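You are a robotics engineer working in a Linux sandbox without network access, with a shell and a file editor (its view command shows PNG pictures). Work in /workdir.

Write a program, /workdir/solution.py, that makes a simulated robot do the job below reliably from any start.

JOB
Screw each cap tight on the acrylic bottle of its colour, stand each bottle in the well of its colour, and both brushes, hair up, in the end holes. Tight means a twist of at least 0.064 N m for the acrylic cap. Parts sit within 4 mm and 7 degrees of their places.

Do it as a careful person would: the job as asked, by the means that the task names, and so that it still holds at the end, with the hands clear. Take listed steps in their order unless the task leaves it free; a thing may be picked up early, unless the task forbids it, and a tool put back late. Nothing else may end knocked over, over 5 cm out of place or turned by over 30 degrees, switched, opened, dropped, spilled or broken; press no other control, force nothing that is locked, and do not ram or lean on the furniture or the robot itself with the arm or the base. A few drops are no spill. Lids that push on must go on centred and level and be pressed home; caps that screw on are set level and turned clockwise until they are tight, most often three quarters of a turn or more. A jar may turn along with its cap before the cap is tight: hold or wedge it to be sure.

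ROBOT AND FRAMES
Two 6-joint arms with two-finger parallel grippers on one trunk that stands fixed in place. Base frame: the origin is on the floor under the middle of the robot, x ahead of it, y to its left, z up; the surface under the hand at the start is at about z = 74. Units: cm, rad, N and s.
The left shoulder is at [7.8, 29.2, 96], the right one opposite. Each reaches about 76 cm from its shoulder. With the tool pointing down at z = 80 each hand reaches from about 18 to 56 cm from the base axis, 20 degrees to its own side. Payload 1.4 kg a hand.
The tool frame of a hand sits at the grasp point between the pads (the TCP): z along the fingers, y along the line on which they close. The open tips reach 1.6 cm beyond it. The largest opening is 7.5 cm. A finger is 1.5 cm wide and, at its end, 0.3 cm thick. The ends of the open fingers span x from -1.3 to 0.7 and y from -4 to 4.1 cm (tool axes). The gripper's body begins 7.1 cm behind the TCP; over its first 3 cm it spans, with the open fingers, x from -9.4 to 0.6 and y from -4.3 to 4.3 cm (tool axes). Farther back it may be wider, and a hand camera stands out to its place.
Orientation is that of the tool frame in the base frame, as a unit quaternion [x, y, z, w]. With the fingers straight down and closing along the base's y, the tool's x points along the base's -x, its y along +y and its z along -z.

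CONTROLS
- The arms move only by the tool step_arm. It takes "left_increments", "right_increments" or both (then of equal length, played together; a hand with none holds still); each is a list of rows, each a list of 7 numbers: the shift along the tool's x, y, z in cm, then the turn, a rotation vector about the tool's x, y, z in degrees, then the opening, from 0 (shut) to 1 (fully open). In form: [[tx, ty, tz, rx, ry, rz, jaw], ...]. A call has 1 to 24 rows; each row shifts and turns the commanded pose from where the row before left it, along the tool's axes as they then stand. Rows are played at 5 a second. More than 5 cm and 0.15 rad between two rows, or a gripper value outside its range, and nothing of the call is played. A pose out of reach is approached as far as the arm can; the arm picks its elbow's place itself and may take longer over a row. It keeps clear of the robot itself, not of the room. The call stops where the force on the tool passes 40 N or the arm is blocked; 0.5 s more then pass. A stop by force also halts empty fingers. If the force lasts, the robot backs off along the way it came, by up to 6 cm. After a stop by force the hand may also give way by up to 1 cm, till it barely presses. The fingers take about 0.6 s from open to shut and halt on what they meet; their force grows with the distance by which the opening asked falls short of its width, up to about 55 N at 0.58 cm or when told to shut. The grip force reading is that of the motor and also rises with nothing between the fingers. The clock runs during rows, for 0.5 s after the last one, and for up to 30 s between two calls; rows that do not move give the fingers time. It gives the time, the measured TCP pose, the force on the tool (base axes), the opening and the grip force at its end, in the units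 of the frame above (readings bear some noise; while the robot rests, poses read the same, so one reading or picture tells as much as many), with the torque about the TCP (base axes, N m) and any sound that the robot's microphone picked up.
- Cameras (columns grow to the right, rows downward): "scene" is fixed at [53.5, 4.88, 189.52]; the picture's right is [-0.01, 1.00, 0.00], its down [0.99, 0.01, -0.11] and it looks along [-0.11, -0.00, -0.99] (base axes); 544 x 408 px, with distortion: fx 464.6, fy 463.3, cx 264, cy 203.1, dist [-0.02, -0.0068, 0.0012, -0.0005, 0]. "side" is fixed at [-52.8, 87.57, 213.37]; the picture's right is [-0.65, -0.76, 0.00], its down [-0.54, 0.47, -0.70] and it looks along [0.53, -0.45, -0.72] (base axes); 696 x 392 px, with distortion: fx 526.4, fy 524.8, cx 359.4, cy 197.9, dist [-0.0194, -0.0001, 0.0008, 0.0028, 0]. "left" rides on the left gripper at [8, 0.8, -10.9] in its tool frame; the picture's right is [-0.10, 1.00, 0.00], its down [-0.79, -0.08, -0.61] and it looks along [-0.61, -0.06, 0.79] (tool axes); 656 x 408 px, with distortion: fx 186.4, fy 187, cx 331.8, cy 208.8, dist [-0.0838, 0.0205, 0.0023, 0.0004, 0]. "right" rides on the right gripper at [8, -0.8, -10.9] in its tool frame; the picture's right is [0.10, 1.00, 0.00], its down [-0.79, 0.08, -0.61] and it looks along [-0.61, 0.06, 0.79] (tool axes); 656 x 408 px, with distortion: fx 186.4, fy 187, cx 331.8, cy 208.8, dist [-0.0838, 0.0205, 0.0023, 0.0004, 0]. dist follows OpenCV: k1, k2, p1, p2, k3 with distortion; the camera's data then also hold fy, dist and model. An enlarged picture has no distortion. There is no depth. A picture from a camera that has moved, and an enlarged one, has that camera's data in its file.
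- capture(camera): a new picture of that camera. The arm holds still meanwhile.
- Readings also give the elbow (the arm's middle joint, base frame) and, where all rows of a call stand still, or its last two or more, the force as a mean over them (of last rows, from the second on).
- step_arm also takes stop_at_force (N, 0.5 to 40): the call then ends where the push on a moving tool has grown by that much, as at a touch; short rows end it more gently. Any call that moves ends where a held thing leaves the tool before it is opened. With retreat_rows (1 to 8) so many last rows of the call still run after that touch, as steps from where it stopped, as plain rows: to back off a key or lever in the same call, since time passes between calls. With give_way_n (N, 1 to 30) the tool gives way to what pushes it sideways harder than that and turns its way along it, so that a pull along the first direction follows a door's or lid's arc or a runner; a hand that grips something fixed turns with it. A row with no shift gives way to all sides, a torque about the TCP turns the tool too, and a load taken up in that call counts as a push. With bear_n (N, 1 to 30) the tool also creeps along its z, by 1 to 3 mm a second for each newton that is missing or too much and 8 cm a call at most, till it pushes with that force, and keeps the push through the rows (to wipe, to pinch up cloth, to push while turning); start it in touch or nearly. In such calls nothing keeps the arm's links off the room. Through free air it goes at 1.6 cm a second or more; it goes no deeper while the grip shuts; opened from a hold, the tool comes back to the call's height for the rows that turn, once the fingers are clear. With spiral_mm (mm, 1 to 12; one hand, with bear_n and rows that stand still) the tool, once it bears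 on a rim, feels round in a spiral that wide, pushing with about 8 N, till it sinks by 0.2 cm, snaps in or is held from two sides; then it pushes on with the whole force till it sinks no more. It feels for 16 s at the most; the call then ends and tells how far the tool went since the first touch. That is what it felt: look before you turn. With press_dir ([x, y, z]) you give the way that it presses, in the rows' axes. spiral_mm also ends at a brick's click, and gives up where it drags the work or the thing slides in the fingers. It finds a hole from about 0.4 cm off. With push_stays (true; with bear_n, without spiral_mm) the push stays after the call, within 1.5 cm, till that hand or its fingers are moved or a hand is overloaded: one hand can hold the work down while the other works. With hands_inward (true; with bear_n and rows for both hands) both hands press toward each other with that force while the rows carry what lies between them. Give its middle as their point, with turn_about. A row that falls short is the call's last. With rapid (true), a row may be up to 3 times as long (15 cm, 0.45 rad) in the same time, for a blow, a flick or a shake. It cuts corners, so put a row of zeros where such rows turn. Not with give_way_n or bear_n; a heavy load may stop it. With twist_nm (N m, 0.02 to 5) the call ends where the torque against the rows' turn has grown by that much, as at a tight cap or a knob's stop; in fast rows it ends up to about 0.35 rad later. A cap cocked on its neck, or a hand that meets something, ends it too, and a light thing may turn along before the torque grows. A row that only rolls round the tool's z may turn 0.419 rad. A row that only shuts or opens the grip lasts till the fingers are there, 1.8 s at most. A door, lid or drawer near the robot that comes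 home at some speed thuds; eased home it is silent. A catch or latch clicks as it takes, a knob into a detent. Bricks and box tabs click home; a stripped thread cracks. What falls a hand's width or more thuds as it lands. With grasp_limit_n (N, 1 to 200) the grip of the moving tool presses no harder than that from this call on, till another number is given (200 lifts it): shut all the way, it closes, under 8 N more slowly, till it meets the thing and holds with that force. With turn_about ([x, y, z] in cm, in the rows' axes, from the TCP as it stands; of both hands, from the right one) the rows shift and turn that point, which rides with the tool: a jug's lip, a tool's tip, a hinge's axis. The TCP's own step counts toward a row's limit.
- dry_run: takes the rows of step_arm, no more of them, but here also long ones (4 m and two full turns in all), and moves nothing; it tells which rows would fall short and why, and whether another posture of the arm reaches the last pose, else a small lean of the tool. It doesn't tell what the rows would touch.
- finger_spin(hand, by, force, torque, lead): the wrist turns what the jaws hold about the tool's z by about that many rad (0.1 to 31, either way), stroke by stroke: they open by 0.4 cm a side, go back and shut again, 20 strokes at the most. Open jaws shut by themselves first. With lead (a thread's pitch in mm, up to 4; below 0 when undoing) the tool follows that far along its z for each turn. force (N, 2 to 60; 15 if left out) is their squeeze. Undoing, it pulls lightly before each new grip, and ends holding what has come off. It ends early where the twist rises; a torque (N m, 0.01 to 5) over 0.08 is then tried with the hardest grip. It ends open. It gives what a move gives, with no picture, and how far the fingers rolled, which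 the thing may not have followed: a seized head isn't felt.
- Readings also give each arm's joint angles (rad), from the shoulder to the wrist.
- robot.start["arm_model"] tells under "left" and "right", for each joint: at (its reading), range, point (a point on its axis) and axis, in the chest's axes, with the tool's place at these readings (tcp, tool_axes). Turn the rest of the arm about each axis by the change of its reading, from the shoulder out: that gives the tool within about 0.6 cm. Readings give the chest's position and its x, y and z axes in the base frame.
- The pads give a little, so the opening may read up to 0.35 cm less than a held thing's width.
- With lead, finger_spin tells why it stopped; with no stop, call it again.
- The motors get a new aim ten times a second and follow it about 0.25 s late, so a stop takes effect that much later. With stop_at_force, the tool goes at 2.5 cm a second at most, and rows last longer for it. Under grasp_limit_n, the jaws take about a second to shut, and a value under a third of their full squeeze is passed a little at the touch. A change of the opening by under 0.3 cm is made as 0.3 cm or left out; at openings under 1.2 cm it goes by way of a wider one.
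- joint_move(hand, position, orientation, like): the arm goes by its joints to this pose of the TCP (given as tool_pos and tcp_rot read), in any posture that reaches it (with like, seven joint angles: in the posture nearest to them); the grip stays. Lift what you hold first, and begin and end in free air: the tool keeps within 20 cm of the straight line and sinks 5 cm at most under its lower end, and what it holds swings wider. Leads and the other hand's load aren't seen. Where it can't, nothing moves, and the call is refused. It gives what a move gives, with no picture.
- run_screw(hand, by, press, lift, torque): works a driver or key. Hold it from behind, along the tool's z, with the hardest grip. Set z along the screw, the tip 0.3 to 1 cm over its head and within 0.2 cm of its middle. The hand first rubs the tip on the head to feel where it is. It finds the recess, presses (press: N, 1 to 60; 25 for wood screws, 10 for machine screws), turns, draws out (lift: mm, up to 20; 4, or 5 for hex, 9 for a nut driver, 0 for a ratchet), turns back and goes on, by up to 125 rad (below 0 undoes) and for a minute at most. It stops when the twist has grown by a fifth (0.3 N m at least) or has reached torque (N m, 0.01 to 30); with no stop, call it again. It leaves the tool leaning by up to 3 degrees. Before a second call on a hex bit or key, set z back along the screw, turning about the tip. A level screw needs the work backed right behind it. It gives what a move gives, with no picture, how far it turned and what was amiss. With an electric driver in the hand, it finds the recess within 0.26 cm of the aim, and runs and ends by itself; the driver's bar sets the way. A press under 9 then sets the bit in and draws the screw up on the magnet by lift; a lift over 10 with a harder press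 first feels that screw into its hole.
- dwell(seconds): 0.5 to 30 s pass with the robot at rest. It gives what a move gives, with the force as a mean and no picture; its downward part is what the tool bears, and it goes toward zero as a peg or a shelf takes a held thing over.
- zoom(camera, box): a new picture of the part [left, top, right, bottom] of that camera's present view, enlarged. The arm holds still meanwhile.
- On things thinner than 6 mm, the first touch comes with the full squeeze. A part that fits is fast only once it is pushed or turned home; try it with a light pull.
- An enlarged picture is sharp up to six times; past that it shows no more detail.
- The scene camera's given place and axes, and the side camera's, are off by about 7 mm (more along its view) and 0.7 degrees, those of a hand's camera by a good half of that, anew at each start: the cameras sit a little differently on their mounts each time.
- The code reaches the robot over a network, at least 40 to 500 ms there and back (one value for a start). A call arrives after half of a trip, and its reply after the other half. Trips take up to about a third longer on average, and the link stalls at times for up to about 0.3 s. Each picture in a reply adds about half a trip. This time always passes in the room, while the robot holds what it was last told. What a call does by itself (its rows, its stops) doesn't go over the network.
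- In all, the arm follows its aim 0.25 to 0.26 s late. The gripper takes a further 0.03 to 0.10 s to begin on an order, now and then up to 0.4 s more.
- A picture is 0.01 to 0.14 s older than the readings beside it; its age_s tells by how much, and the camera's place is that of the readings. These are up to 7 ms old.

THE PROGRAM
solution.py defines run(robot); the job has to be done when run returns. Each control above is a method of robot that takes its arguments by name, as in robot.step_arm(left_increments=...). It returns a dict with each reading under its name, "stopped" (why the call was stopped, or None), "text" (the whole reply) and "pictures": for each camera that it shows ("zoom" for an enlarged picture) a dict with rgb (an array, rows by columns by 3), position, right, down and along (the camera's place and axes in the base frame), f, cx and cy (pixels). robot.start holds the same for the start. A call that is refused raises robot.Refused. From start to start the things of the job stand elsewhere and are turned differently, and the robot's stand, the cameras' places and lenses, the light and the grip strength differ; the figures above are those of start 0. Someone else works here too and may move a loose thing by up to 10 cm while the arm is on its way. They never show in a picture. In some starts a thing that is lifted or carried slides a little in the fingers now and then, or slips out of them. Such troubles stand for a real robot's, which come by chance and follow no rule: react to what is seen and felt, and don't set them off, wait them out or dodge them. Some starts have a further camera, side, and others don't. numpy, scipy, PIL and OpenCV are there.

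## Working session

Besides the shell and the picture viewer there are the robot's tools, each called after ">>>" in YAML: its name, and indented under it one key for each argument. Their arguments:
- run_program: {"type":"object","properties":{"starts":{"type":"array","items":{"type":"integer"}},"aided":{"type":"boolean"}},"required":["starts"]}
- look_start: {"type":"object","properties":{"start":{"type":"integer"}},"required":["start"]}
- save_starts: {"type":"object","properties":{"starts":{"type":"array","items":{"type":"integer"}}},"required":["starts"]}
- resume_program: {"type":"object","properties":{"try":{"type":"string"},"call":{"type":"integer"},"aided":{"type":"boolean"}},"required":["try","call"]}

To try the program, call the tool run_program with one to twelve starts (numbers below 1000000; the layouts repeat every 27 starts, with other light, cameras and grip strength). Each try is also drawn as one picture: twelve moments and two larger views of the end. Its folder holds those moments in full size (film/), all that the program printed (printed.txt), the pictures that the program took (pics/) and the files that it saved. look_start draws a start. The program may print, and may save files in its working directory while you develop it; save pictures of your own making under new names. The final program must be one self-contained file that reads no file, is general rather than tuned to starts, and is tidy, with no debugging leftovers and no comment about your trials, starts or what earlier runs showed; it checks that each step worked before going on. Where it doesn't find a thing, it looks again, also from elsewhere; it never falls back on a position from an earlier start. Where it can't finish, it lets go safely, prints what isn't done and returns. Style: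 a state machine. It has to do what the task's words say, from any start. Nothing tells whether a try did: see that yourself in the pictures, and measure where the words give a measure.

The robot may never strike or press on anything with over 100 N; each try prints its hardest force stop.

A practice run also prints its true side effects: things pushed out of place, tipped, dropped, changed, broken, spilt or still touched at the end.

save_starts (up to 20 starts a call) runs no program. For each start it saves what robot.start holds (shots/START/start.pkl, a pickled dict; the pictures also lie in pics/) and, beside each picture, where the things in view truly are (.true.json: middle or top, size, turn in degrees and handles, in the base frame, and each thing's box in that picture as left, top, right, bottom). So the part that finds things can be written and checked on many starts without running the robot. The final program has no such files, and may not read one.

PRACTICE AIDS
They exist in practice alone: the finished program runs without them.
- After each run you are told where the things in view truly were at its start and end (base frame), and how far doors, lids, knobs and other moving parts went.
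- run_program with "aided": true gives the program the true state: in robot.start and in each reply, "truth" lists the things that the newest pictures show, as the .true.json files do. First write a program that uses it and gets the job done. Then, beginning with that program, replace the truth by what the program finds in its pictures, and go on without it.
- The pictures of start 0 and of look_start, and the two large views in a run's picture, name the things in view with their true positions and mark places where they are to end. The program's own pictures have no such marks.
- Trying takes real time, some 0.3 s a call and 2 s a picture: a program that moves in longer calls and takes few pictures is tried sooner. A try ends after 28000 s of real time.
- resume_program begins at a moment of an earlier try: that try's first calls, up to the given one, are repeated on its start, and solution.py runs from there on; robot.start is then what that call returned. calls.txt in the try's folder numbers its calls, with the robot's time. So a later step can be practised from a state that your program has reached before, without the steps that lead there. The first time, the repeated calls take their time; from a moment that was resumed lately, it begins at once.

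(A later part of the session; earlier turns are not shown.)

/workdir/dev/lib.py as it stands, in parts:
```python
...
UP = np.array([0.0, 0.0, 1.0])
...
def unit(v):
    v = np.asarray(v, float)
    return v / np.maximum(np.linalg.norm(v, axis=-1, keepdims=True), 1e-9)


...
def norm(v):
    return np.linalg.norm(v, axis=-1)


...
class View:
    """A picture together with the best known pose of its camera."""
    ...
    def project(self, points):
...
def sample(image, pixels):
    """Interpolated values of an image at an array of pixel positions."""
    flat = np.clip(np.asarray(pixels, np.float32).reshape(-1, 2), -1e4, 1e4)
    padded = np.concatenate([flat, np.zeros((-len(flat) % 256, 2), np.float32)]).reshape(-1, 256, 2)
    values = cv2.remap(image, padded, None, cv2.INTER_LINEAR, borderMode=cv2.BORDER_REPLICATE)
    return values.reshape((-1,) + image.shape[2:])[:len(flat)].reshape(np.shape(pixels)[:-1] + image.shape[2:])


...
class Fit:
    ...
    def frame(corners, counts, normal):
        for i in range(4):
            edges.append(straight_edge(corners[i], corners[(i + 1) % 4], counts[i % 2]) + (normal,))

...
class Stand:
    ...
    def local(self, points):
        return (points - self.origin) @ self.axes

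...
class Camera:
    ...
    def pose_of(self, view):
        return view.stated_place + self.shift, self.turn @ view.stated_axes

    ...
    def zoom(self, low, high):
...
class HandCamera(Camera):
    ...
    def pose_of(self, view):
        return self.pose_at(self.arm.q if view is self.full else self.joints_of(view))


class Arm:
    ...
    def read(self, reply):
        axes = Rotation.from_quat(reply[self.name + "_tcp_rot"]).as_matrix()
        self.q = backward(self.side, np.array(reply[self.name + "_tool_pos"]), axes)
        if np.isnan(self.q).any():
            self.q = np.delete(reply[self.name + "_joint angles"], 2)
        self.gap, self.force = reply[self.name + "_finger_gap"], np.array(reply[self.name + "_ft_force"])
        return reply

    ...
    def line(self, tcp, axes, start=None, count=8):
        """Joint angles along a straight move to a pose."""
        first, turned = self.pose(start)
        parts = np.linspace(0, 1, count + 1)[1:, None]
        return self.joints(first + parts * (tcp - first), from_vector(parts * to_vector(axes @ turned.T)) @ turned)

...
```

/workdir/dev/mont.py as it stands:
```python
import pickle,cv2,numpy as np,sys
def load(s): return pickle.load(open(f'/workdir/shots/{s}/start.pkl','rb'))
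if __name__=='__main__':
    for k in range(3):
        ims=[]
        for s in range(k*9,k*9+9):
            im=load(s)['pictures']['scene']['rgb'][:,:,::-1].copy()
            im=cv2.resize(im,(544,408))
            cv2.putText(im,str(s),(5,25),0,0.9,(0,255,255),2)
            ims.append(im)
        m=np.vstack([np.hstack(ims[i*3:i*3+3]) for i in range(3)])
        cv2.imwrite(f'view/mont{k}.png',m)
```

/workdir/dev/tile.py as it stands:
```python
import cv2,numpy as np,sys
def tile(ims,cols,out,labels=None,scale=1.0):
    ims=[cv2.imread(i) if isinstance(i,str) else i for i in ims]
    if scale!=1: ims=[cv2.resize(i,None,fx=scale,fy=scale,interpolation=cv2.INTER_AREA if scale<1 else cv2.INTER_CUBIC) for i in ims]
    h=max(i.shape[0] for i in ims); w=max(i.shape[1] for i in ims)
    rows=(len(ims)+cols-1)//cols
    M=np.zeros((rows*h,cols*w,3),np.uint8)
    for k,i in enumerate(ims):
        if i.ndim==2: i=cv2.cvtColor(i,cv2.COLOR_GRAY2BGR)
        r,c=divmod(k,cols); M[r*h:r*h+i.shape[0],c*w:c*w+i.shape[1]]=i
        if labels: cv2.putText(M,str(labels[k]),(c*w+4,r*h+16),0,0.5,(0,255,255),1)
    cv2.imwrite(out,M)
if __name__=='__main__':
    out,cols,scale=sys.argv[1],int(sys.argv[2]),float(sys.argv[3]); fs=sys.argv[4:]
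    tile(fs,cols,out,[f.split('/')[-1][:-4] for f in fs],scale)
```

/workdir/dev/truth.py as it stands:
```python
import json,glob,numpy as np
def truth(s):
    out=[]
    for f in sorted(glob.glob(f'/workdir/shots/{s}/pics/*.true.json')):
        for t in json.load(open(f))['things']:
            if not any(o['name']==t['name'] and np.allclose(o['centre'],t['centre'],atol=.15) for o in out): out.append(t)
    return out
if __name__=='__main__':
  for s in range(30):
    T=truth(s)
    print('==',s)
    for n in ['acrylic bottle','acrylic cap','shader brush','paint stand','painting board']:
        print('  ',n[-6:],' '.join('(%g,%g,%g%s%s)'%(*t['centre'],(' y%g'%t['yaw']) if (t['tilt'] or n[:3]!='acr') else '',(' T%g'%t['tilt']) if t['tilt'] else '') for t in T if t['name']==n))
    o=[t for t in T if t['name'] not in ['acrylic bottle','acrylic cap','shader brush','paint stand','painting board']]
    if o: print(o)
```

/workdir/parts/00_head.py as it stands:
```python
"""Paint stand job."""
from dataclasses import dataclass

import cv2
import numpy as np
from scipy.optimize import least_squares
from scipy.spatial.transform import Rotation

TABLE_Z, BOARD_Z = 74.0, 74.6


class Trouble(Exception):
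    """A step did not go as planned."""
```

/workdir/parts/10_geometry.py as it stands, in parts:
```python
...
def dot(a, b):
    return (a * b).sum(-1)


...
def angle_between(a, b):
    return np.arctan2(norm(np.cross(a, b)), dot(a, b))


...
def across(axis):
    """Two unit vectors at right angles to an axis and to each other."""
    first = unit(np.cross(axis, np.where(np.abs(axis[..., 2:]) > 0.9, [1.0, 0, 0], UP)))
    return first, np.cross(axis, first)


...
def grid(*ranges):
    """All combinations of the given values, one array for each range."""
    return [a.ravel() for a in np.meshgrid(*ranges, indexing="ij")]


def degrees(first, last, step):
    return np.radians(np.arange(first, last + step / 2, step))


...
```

>>> run_program:
  starts: [0]
  aided: true

```text
start 0: the program crashed; ended at 170 s after 158 calls; force stops 0; side effects: none; picture: runs/016_start0/film.png
truly, at the start (base frame, cm): acrylic bottle middle [39.0, -31.0, 79.0], turned 178.0 degrees; acrylic bottle middle [55.5, 17.2, 79.0], turned -157.0 degrees; acrylic bottle middle [32.7, -36.3, 79.0], turned 143.0 degrees; acrylic bottle middle [39.6, 49.9, 75.7], turned 176.0 degrees; acrylic bottle middle [47.3, 35.9, 79.0], turned 0.0 degrees; shader brush middle [31.0, 3.3, 76.3], turned -1.0 degrees; shader brush middle [35.8, 3.3, 76.3], turned -1.0 degrees; acrylic cap middle [60.1, 22.9, 75.5], turned 9.0 degrees; acrylic cap middle [34.0, -20.2, 75.6], turned 165.0 degrees; acrylic cap middle [40.3, 18.3, 75.6], turned 125.0 degrees; acrylic cap middle [49.6, -29.9, 75.6], turned 10.0 degrees; acrylic cap middle [54.3, -5.1, 75.6], turned -61.0 degrees; painting board middle [43.0, 3.0, 75.1], turned -90.0 degrees; paint stand middle [47.6, 3.0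, 77.9], turned -90.0 degrees
truly, at the end (base frame, cm): acrylic bottle middle [39.0, -31.0, 79.0], turned 178.0 degrees; acrylic bottle middle [55.5, 17.2, 79.0], turned -157.0 degrees; acrylic bottle middle [32.7, -36.3, 79.0], turned 143.0 degrees; acrylic bottle middle [39.6, 49.9, 75.7], turned 176.0 degrees; acrylic bottle middle [47.3, 35.9, 79.0], turned 0.0 degrees; shader brush middle [31.0, 3.3, 76.3], turned -1.0 degrees; shader brush middle [35.8, 3.3, 76.3], turned -1.0 degrees; acrylic cap middle [60.1, 22.9, 75.5], turned 9.0 degrees; acrylic cap middle [34.0, -20.2, 75.6], turned 165.0 degrees; acrylic cap middle [40.3, 18.3, 75.6], turned 125.0 degrees; acrylic cap middle [49.6, -29.9, 75.6], turned 10.0 degrees; acrylic cap middle [54.3, -5.1, 75.6], turned -61.0 degrees
checkpoint s0cal after call 52
Traceback (most recent call last):
  File "solution.py", line 649, in run
    pickle.dump(out,open('/workdir/dev/close0.pkl','wb'))
    ~~~~~~~~~~~^^^^^^^^^^^^^^^^^^^^^^^^^^^^^^^^^^^^^^^^^^
_pickle.PicklingError: Can't pickle <class '<run_path>.View'>: import of module '<run_path>' failed
```

```bash
cd /workdir; cat > dev/ld.py <<'E'
import sys,pickle; sys.path.insert(0,'/workdir/dev')
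import lib,__main__
from lib import *
from tile import tile
np.set_printoptions(precision=2,suppress=True,linewidth=200)
def unpickle(f):
    class Up(pickle.Unpickler):
        def find_class(s,m,n): return getattr(lib,n) if hasattr(lib,n) and not m.startswith('numpy') else super().find_class(m,n)
        def persistent_load(s,p): return None if p=='robot' else getattr(lib,p[4:])
    return Up(open(f,'rb')).load()
E
ls -la dev/close0.pkl; tail -5 runs/016_start0/printed.txt; python3 - <<'E'
import sys; sys.path.insert(0,'/workdir/dev')
from ld import *
D=unpickle('/workdir/dev/close0.pkl')
tile([v.rgb[:,:,::-1] for t,v in D],5,'/workdir/view/a.png',list(range(len(D))),.6)
E
```

```text
-rw-r--r-- 1 agent agent 0 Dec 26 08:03 dev/close0.pkl
  File "solution.py", line 649, in run
    pickle.dump(out,open('/workdir/dev/close0.pkl','wb'))
    ~~~~~~~~~~~^^^^^^^^^^^^^^^^^^^^^^^^^^^^^^^^^^^^^^^^^^
_pickle.PicklingError: Can't pickle <class '<run_path>.View'>: import of module '<run_path>' failedTraceback (most recent call last):
  File "<stdin>", line 3, in <module>
  File "/workdir/dev/ld.py", line 10, in unpickle
    return Up(open(f,'rb')).load()
           ~~~~~~~~~~~~~~~~~~~~~^^
EOFError: Ran out of input
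```

```bash
cd /workdir; ls runs/016_start0/pics | grep zoom.png | tr '\n' ' '; cat runs/016_start0/pics/$(ls runs/016_start0/pics | grep zoom.json | tail -1); cat >> dev/ld.py <<'E'
import json,glob
def pic(f):
    j=json.load(open(f[:-4]+'.json')); j['rgb']=cv2.imread(f)[:,:,::-1].copy(); return j
E
```

```text
006_zoom.png 009_zoom.png 013_zoom.png 016_zoom.png 020_zoom.png 023_zoom.png 027_zoom.png 030_zoom.png 035_zoom.png 039_zoom.png 042_zoom.png 046_zoom.png 049_zoom.png 053_zoom.png 056_zoom.png 060_zoom.png 065_zoom.png 069_zoom.png 072_zoom.png 077_zoom.png 080_zoom.png 084_zoom.png 089_zoom.png 092_zoom.png 096_zoom.png 101_zoom.png 104_zoom.png 108_zoom.png 112_zoom.png 116_zoom.png 119_zoom.png 124_zoom.png 128_zoom.png 131_zoom.png 136_zoom.png 139_zoom.png 142_zoom.png 147_zoom.png 151_zoom.png 155_zoom.png 159_zoom.png 163_zoom.png 167_zoom.png 171_zoom.png 174_zoom.png 179_zoom.png 182_zoom.png {"position": [24.82, 0.21, 87.94], "right": [0.0372, 0.9754, -0.2173], "down": [-0.0011, 0.2175, 0.976], "along": [0.9993, -0.036, 0.0092], "f": 1061.0, "cx": 365.8, "cy": 649.8, "age_s": 0.037}
```

```bash
cd /workdir; cat > dev/mk_close.py <<'E'
from ld import *
from truth import truth
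arms,stand=unpickle('/workdir/dev/ck_s0cal.pkl')
T=truth(0); out=[]
for f in sorted(glob.glob('/workdir/runs/016_start0/pics/*zoom.png'))[16:]:
    v=View(pic(f)); best=None
    for t in T:
        if t['name'][:5] not in('acryl','shade'): continue
        a=arms['left' if t['centre'][1]>0 else 'right']; v.place,v.axes=a.camera.pose_of(v)
        d=norm(v.project(np.array(t['centre']))-v.size/2)
        if d==d and (best is None or d<best[0]): best=(d,t,v.place,v.axes)
    v.place,v.axes=best[2:]; out.append((best[1],v))
pickle.dump(out,open('/workdir/dev/close0.pkl','wb'))
tile([v.rgb[:,:,::-1] for t,v in out],5,'/workdir/view/a.png',list(range(len(out))),.58)
E
python3 dev/mk_close.py
```

```text
(no output)
```

View /workdir/view/a.png

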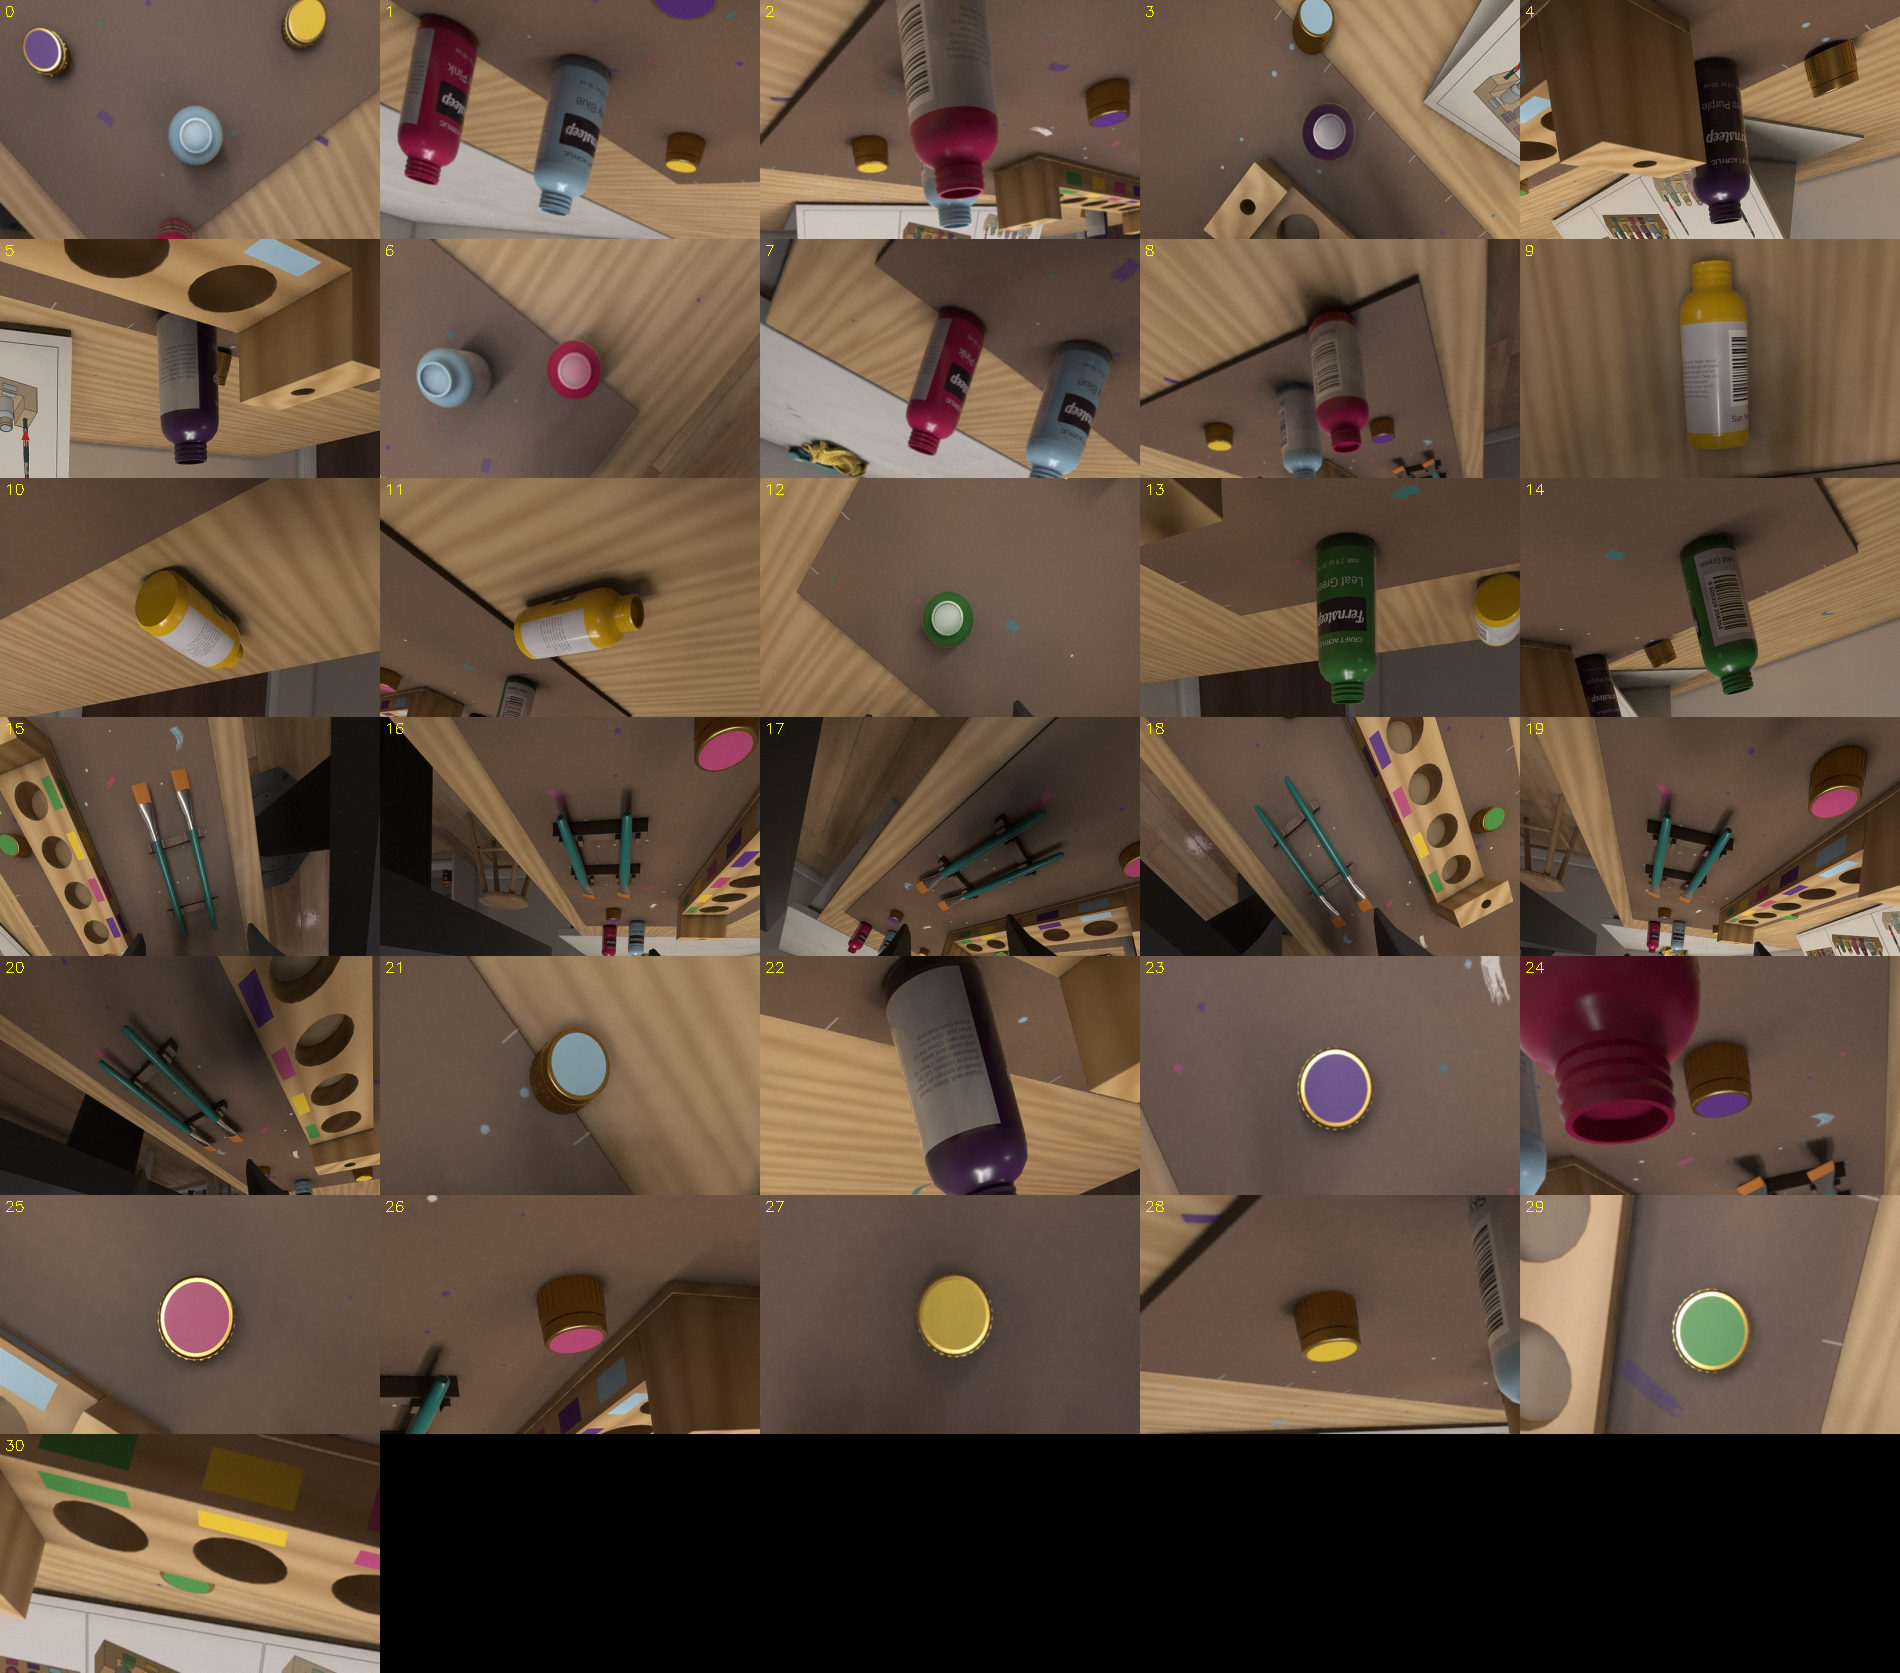

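```bash
cd /workdir; cat > dev/t_prof.py <<'E'
from ld import *
D=unpickle('/workdir/dev/close0.pkl')
def rect(k,base,axis,s0,s1,r,sc):
    t,v=D[k]; axis=unit(axis); side=unit(np.cross(axis,v.place-base))
    s=np.arange(s0,s1,1/sc); w=np.arange(-r,r,1/sc)
    im=sample(v.rgb,v.project(base+s[None,:,None]*axis+w[:,None,None]*side))[:,:,::-1].copy()
    im=cv2.convertScaleAbs(im,alpha=1.5)
    for x in range(int(np.ceil(s0)),int(s1)+1): cv2.line(im,(int((x-s0)*sc),0),(int((x-s0)*sc),12),(0,255,255),1); cv2.putText(im,str(x),(int((x-s0)*sc)+2,24),0,.4,(0,255,255)); cv2.line(im,(int((x-s0)*sc),im.shape[0]//2-3),(int((x-s0)*sc),im.shape[0]//2+3),(0,0,255),1)
    for y in np.arange(-2,2.1,.5): cv2.line(im,(0,int((y+r)*sc)),(10,int((y+r)*sc)),(0,255,255),1)
    return im
ims=[]
t=D[9][0]; ax=np.array([np.cos(np.radians(t['yaw']-90)),np.sin(np.radians(t['yaw']-90)),0]); print(t, D[15][0])
ims.append(np.hstack([rect(9,np.array(t['centre'])-4.4*ax,ax,-.5,9.5,2.4,80),rect(13,np.array([47.3,35.9,74.6]),UP,-.5,9.5,2.4,80)]))
ims.append(np.hstack([rect(k,np.array([*D[k][0]['centre'][:2],74.6]),UP,-1,3,2,100) for k in (28,26,24,27)]))
for k in (15,18):
    t=D[k][0]; ax=np.array([np.sin(np.radians(-1)),-1,0])*[-1,1,1]; ax=np.array([-0.0175,-1,0]); ims.append(rect(k,np.array(t['centre'])-9.75*ax,ax,-.3,19.8,2.4,80))
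tile(ims,1,'/workdir/view/a.png')
E
python3 dev/t_prof.py
```

```text
{'name': 'acrylic bottle', 'centre': [39.6, 49.9, 75.7], 'size': [3.5, 3.5, 8.8], 'yaw': 176.0, 'tilt': 90, 'foot_top_z': [73.5, 77.8], 'box': [446, 163, 491, 180]} {'name': 'shader brush', 'centre': [31.0, 3.3, 76.3], 'size': [1.1, 1.8, 19.5], 'yaw': -1.0, 'tilt': 90, 'foot_top_z': [75.4, 77.1], 'box': [203, 143, 299, 161]}
```

View /workdir/view/a.png

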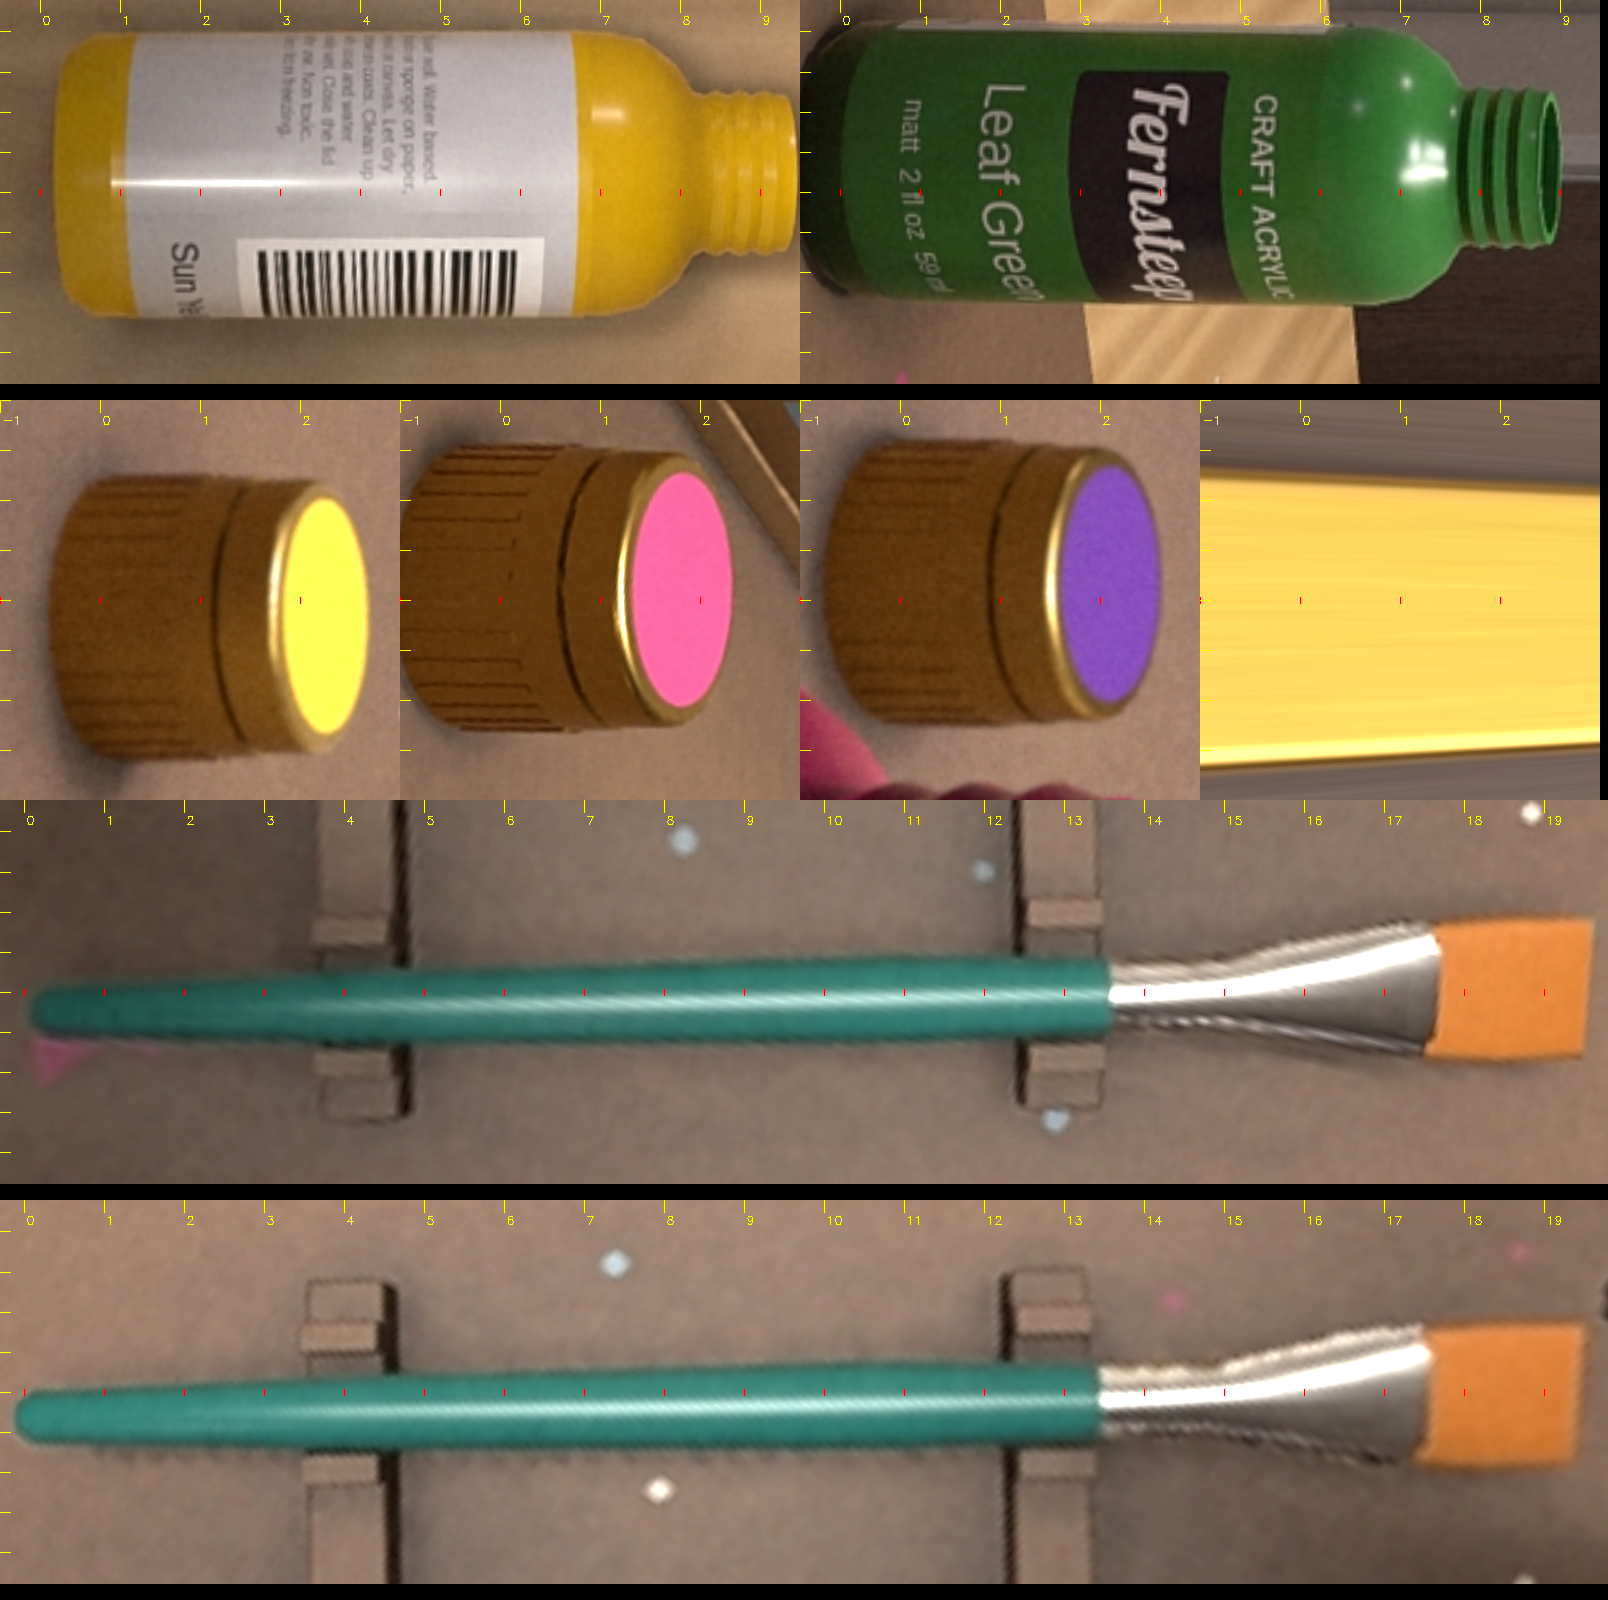

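```bash
cd /workdir
cat > parts/50_things.py <<'E'
# ------------------------------------------------------------------ things


@dataclass
class Solid:
    """A box, or a cylinder about its third axis, with half its sizes."""
    centre: np.ndarray
    axes: np.ndarray
    half: np.ndarray
    round: bool = False

    def distance(self, points):
        """No more than the distance of the points from the solid; negative inside it."""
        x, y, z = np.moveaxis(np.abs((points - self.centre) @ self.axes), -1, 0)
        if self.round:
            return np.maximum(np.hypot(x, y) - self.half[0], z - self.half[2])
        return np.maximum(np.maximum(x - self.half[0], y - self.half[1]), z - self.half[2])


class Shape:
    """A solid of revolution. Places on it are given as (height above its foot, radius)."""

    def __init__(self, name, profile, lines, bodies, painted, grips):
        self.name, self.profile, self.bodies, self.painted = name, np.array(profile), bodies, np.array(painted)
        self.length, self.radius = self.profile.max(0)
        self.grips = np.array(grips)            # height on the shape, depth along the tool's z, width
        steps = np.diff(self.profile, axis=0)
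        normals = unit(np.stack([-steps[:, 1], steps[:, 0]], 1))
        sides = [(*(corner + part * step), step[1] / step[0], way)
                 for corner, step in zip(self.profile, steps) if step[0] > 0.25
                 for count in [int(step[0] / (0.2 + 0.04 * self.length)) + 1]
                 for part in (np.arange(count) + 0.5) / count for way in (-1, 1)]
        rims = [(*corner, *before, *after, corner[0] in lines, angle)
                for corner, before, after in zip(self.profile[1:], normals, normals[1:])
                if corner[0] in lines or dot(before, after) < 0.97
                for angle in np.linspace(0, 2 * np.pi, int(8 + 9 * corner[1]), endpoint=False)]
        self.sides, self.rims = np.array(sides).T, np.array(rims).T

    def outline(self, middle, axis, eye):
        """Points on the silhouette and on lines of the surface, their tangents, and which ones face the eye."""
        middle, axis = middle[..., None, :], axis[..., None, :]
        foot = middle - axis * self.length / 2
        above = dot(eye - foot, axis)
        aside = eye - foot - above[..., None] * axis
        height, radius, slope, way = self.sides
        cosine = (radius + slope * (above - height)) / np.maximum(norm(aside), 1e-3)
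        sine = way * np.sqrt(np.maximum(1 - cosine ** 2, 0))
        out = cosine.clip(-1, 1)[..., None] * unit(aside) + sine[..., None] * np.cross(axis, unit(aside))
        sides = foot + height[:, None] * axis + radius[:, None] * out, axis + slope[:, None] * out, np.abs(cosine) < 0.9

        height, radius, up_1, out_1, up_2, out_2, line, angle = self.rims
        first, second = across(axis)
        cosine, sine = np.cos(angle)[:, None], np.sin(angle)[:, None]
        out = cosine * first + sine * second
        up, outward = above - height, dot(aside, out) - radius
        faces_1, faces_2 = up_1 * up + out_1 * outward, up_2 * up + out_2 * outward
        seen = (faces_1 * faces_2 < 0) | ((line > 0) & (np.minimum(faces_1, faces_2) > 0.25 * np.hypot(up, outward)))
        rims = foot + height[:, None] * axis + radius[:, None] * out, cosine * second - sine * first, seen
        return tuple(np.concatenate(pair, -1 if pair[0].dtype == bool else -2) for pair in zip(sides, rims))

    def contains(self, middle, axis, points):
        height = dot(points - middle, axis)
        radius = np.interp(height + self.length / 2, *self.profile.T)
        return norm(points - middle - height[..., None] * axis) < radius - 0.08


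BODY_PROFILE = [(0, 0), (0, 1.5), (0.3, 1.75), (6.4, 1.75), (6.9, 1.62), (7.35, 1.3), (7.65, 0.97)]
CAP_PROFILE = [(0, 0), (0, 1.41), (1.4, 1.41), (1.95, 1.35), (2.1, 1.22), (2.11, 1.17), (2.12, 0)]
CAP_SET, CAP_TIGHT = 8.33, 7.73      # height of a cap's rim on its bottle, at both ends of the thread
CAP_GRIP, BODY_GRIP = (1.35, 0.9, 2.8), (5.6, 0.7, 3.5)

CAP = Shape("cap", CAP_PROFILE, lines=[2.11], bodies=[(0, 2.12, 1.41)], painted=[(2.12, 0.6)], grips=[CAP_GRIP])
BOTTLE = Shape("bottle", BODY_PROFILE + [(8.8, 0.95), (8.81, 0.8), (8.82, 0)], lines=[8.81],
               bodies=[(0, 7.4, 1.75), (7.4, 8.8, 1.0)], painted=[(6.9, 1.6), (7.35, 1.3)],
               grips=[BODY_GRIP, (4.2, 0.7, 3.5)])
CAPPED = Shape("capped bottle", BODY_PROFILE + [(CAP_TIGHT + s, r) for s, r in CAP_PROFILE[1:]],
               lines=[CAP_TIGHT + 2.11], bodies=[(0, 7.4, 1.75), (7.4, 9.9, 1.41)],
               painted=[(6.9, 1.6), (CAP_TIGHT + 2.12, 0.6)], grips=[(CAP_TIGHT + 1.2, 0.9, 2.8), BODY_GRIP])
BRUSH = Shape("brush", [(0, 0), (0.03, 0.15), (0.2, 0.3), (2.5, 0.4), (5, 0.47), (11, 0.53), (13.48, 0.47),
                        (13.5, 0.46), (15, 0.42), (19.5, 0)], lines=[13.48],
              bodies=[(0, 15.5, 0.5), (15.5, 19.5, 0.85)], painted=[(3, 0.2), (6, 0.2), (12, 0.2)],
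              grips=[(10.3, 0.8, 1.05), (10.3, 1.25, 1.05), (8.0, 0.8, 1.05)])


@dataclass(eq=False)
class Thing:
    """A cap, bottle or brush. Its axis points from its foot to its top; `middle` is None while it is not found."""
    shape: Shape
    paint: int = None                   # the well that its colour belongs to
    middle: np.ndarray = None
    axis: np.ndarray = None
    tight: bool = False

    def at(self, height):
        return self.middle + (np.asarray(height, float)[..., None] - self.shape.length / 2) * self.axis

    def put(self, foot, axis=UP):
        """The thing as it would be with its foot at a place."""
        return replace(self, middle=foot + axis * self.shape.length / 2, axis=axis)

    def carried(self, tcp, axes):
        """A thing given in tool axes, in the base frame."""
        return replace(self, middle=tcp + axes @ self.middle, axis=axes @ self.axis)

    def seen_from(self, tcp, axes):
        return replace(self, middle=(self.middle - tcp) @ axes, axis=self.axis @ axes)

    def tilt(self):
        return angle_between(self.axis, UP)

    def solids(self):
        axes = np.column_stack([*across(self.axis), self.axis])
        return [Solid(self.at((low + high) / 2), axes, np.array([radius, radius, (high - low) / 2]), True)
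                for low, high, radius in self.shape.bodies]

    def balls(self):
        radius = max(self.shape.radius, 0.8)
        heights = np.linspace(0.5 * radius, self.shape.length - 0.5 * radius, int(self.shape.length / radius) + 1)
        return self.at(heights), np.full(len(heights), 1.1 * radius)

    def corners(self, margin):
        reach = self.shape.radius + margin
        return np.vstack([cube(end, reach) for end in self.at([self.shape.radius, self.shape.length - 1])])
E
python3 - <<'E'
import re
p='/workdir/parts/00_head.py'; s=open(p).read()
s=s.replace("import dataclass","import dataclass, replace"); open(p,'w').write(s)
p='/workdir/parts/10_geometry.py'; s=open(p).read()
s=s.replace('''def degrees(first''','''def cube(centre, half):
    return centre + np.stack(grid(*[[-half, half]] * 3), 1)


def degrees(first'''); open(p,'w').write(s)
E
python3 - <<'E'
import sys; sys.path.insert(0,'/workdir/dev')
from ld import *
from mont import load
from truth import truth
Z=[]
for s in range(40):
    st=load(s); Z.append(st['left_tool_pos']+st['right_tool_pos']+[np.degrees(angle_between(Rotation.from_quat(st[h+'_tcp_rot']).as_matrix()[:,2],-UP)) for h in('left','right')])
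Z=np.array(Z); print(Z.min(0),Z.max(0))
for s in range(27):
    T=truth(s); S=[t for t in T if t['name']=='paint stand'][0]; B=[t for t in T if t['name']=='painting board'][0]
    st=Stand(*S['centre'][:2],np.radians(S['yaw']+90))
    L=np.array([st.local(np.array(t['centre'])) for t in T if t['name'][:3]=='acr'])
    print(s,len(L),st.local(np.array(B['centre']))[:2],B['size'],L.min(0)[:2],L.max(0)[:2],[st.local(np.array(t['centre']))[:2] for t in T if 'leaf' in t['name']])
E
```

```text
[ 26.41   0.42  97.67  24.79 -47.71  97.56   0.23   0.32] [ 33.87  44.55 103.21  32.82   4.29 102.24   0.8    0.77]
0 10 [-4.6  0. ] [80.0, 33.0, 2.3] [-14.9 -39.3] [12.5 46.9] []
1 10 [-4.6  0. ] [80.0, 33.0, 2.3] [-21.6 -30.1] [12.4 34.7] []
2 10 [-4.6  0. ] [80.0, 33.0, 2.3] [-16.9 -38. ] [ 9.9 38.3] []
3 10 [-4.6  0. ] [80.0, 33.0, 2.3] [-17.6 -35.8] [11.2 40.4] []
4 10 [-4.6  0. ] [80.0, 33.0, 2.3] [-22.1 -29.4] [12.4 35.2] [array([27.1, -9.3])]
5 10 [-4.6  0. ] [80.0, 33.0, 2.3] [-18.  -40.7] [ 8.5 38.7] []
6 10 [-4.6  0. ] [80.0, 33.0, 2.3] [-20.3 -29.1] [11.3 47.2] [array([30.3,  3.7])]
7 10 [-4.6  0. ] [80.0, 33.0, 2.3] [-20.7 -23.5] [10.3 32.8] []
8 10 [-4.6  0. ] [80.0, 33.0, 2.3] [-22.  -40.6] [ 9.1 39.6] []
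9 10 [-4.6  0. ] [80.0, 33.0, 2.3] [-18.3 -39.7] [ 9.4 39.7] []
10 10 [-4.6  0. ] [80.0, 33.0, 2.3] [-21.9 -46.5] [ 8.4 35.1] []
11 10 [-4.6  0. ] [80.0, 33.0, 2.3] [-20.4 -36.8] [ 7.9 38.5] []
12 10 [-4.6  0. ] [80.0, 33.0, 2.3] [-19.9 -39.5] [10.2 39.3] []
13 10 [-4.6  0. ] [80.0, 33.0, 2.3] [-21.6 -33.7] [10.6 39.4] []
14 10 [-4.6  0. ] [80.0, 33.0, 2.3] [-20.9 -45.8] [11.2 34.7] []
15 10 [-4.6  0. ] [80.0, 33.0, 2.3] [-21.8 -39. ] [ 7.5 39.9] []
16 10 [-4.6  0. ] [80.0, 33.0, 2.3] [-21.9 -46.3] [10.3 35.9] []
17 10 [-4.6  0. ] [80.0, 33.0, 2.3] [-19.2 -39.9] [ 8.4 41.2] []
18 10 [-4.6  0. ] [80.0, 33.0, 2.3] [-20.9 -46.3] [11.3 33.1] []
19 10 [-4.6  0. ] [80.0, 33.0, 2.3] [-19.  -38.2] [10.4 39.9] []
20 10 [-4.6  0. ] [80.0, 33.0, 2.3] [-18.5 -35.7] [10.2 39.3] []
21 10 [-4.6  0. ] [80.0, 33.0, 2.3] [-22.4 -39. ] [10.6 47.4] [array([ 27.7, -10.1])]
22 10 [-4.6  0. ] [80.0, 33.0, 2.3] [-20.4 -39.4] [ 7.3 46.3] []
23 10 [-4.6  0. ] [80.0, 33.0, 2.3] [-22.4 -35.6] [ 7.3 31.3] [array([25.3, -9.1])]
24 10 [-4.6  0. ] [80.0, 33.0, 2.3] [-22.3 -40.9] [11.6 37.9] []
25 10 [-4.6  0. ] [80.0, 33.0, 2.3] [-22.2 -35.7] [ 6.9 37.8] [array([25.9,  3.8])]
26 10 [-4.67  0.  ] [80.0, 33.0, 2.3] [-20.93 -30.9 ] [10.75 29.13] [array([24.96,  4.31])]
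```

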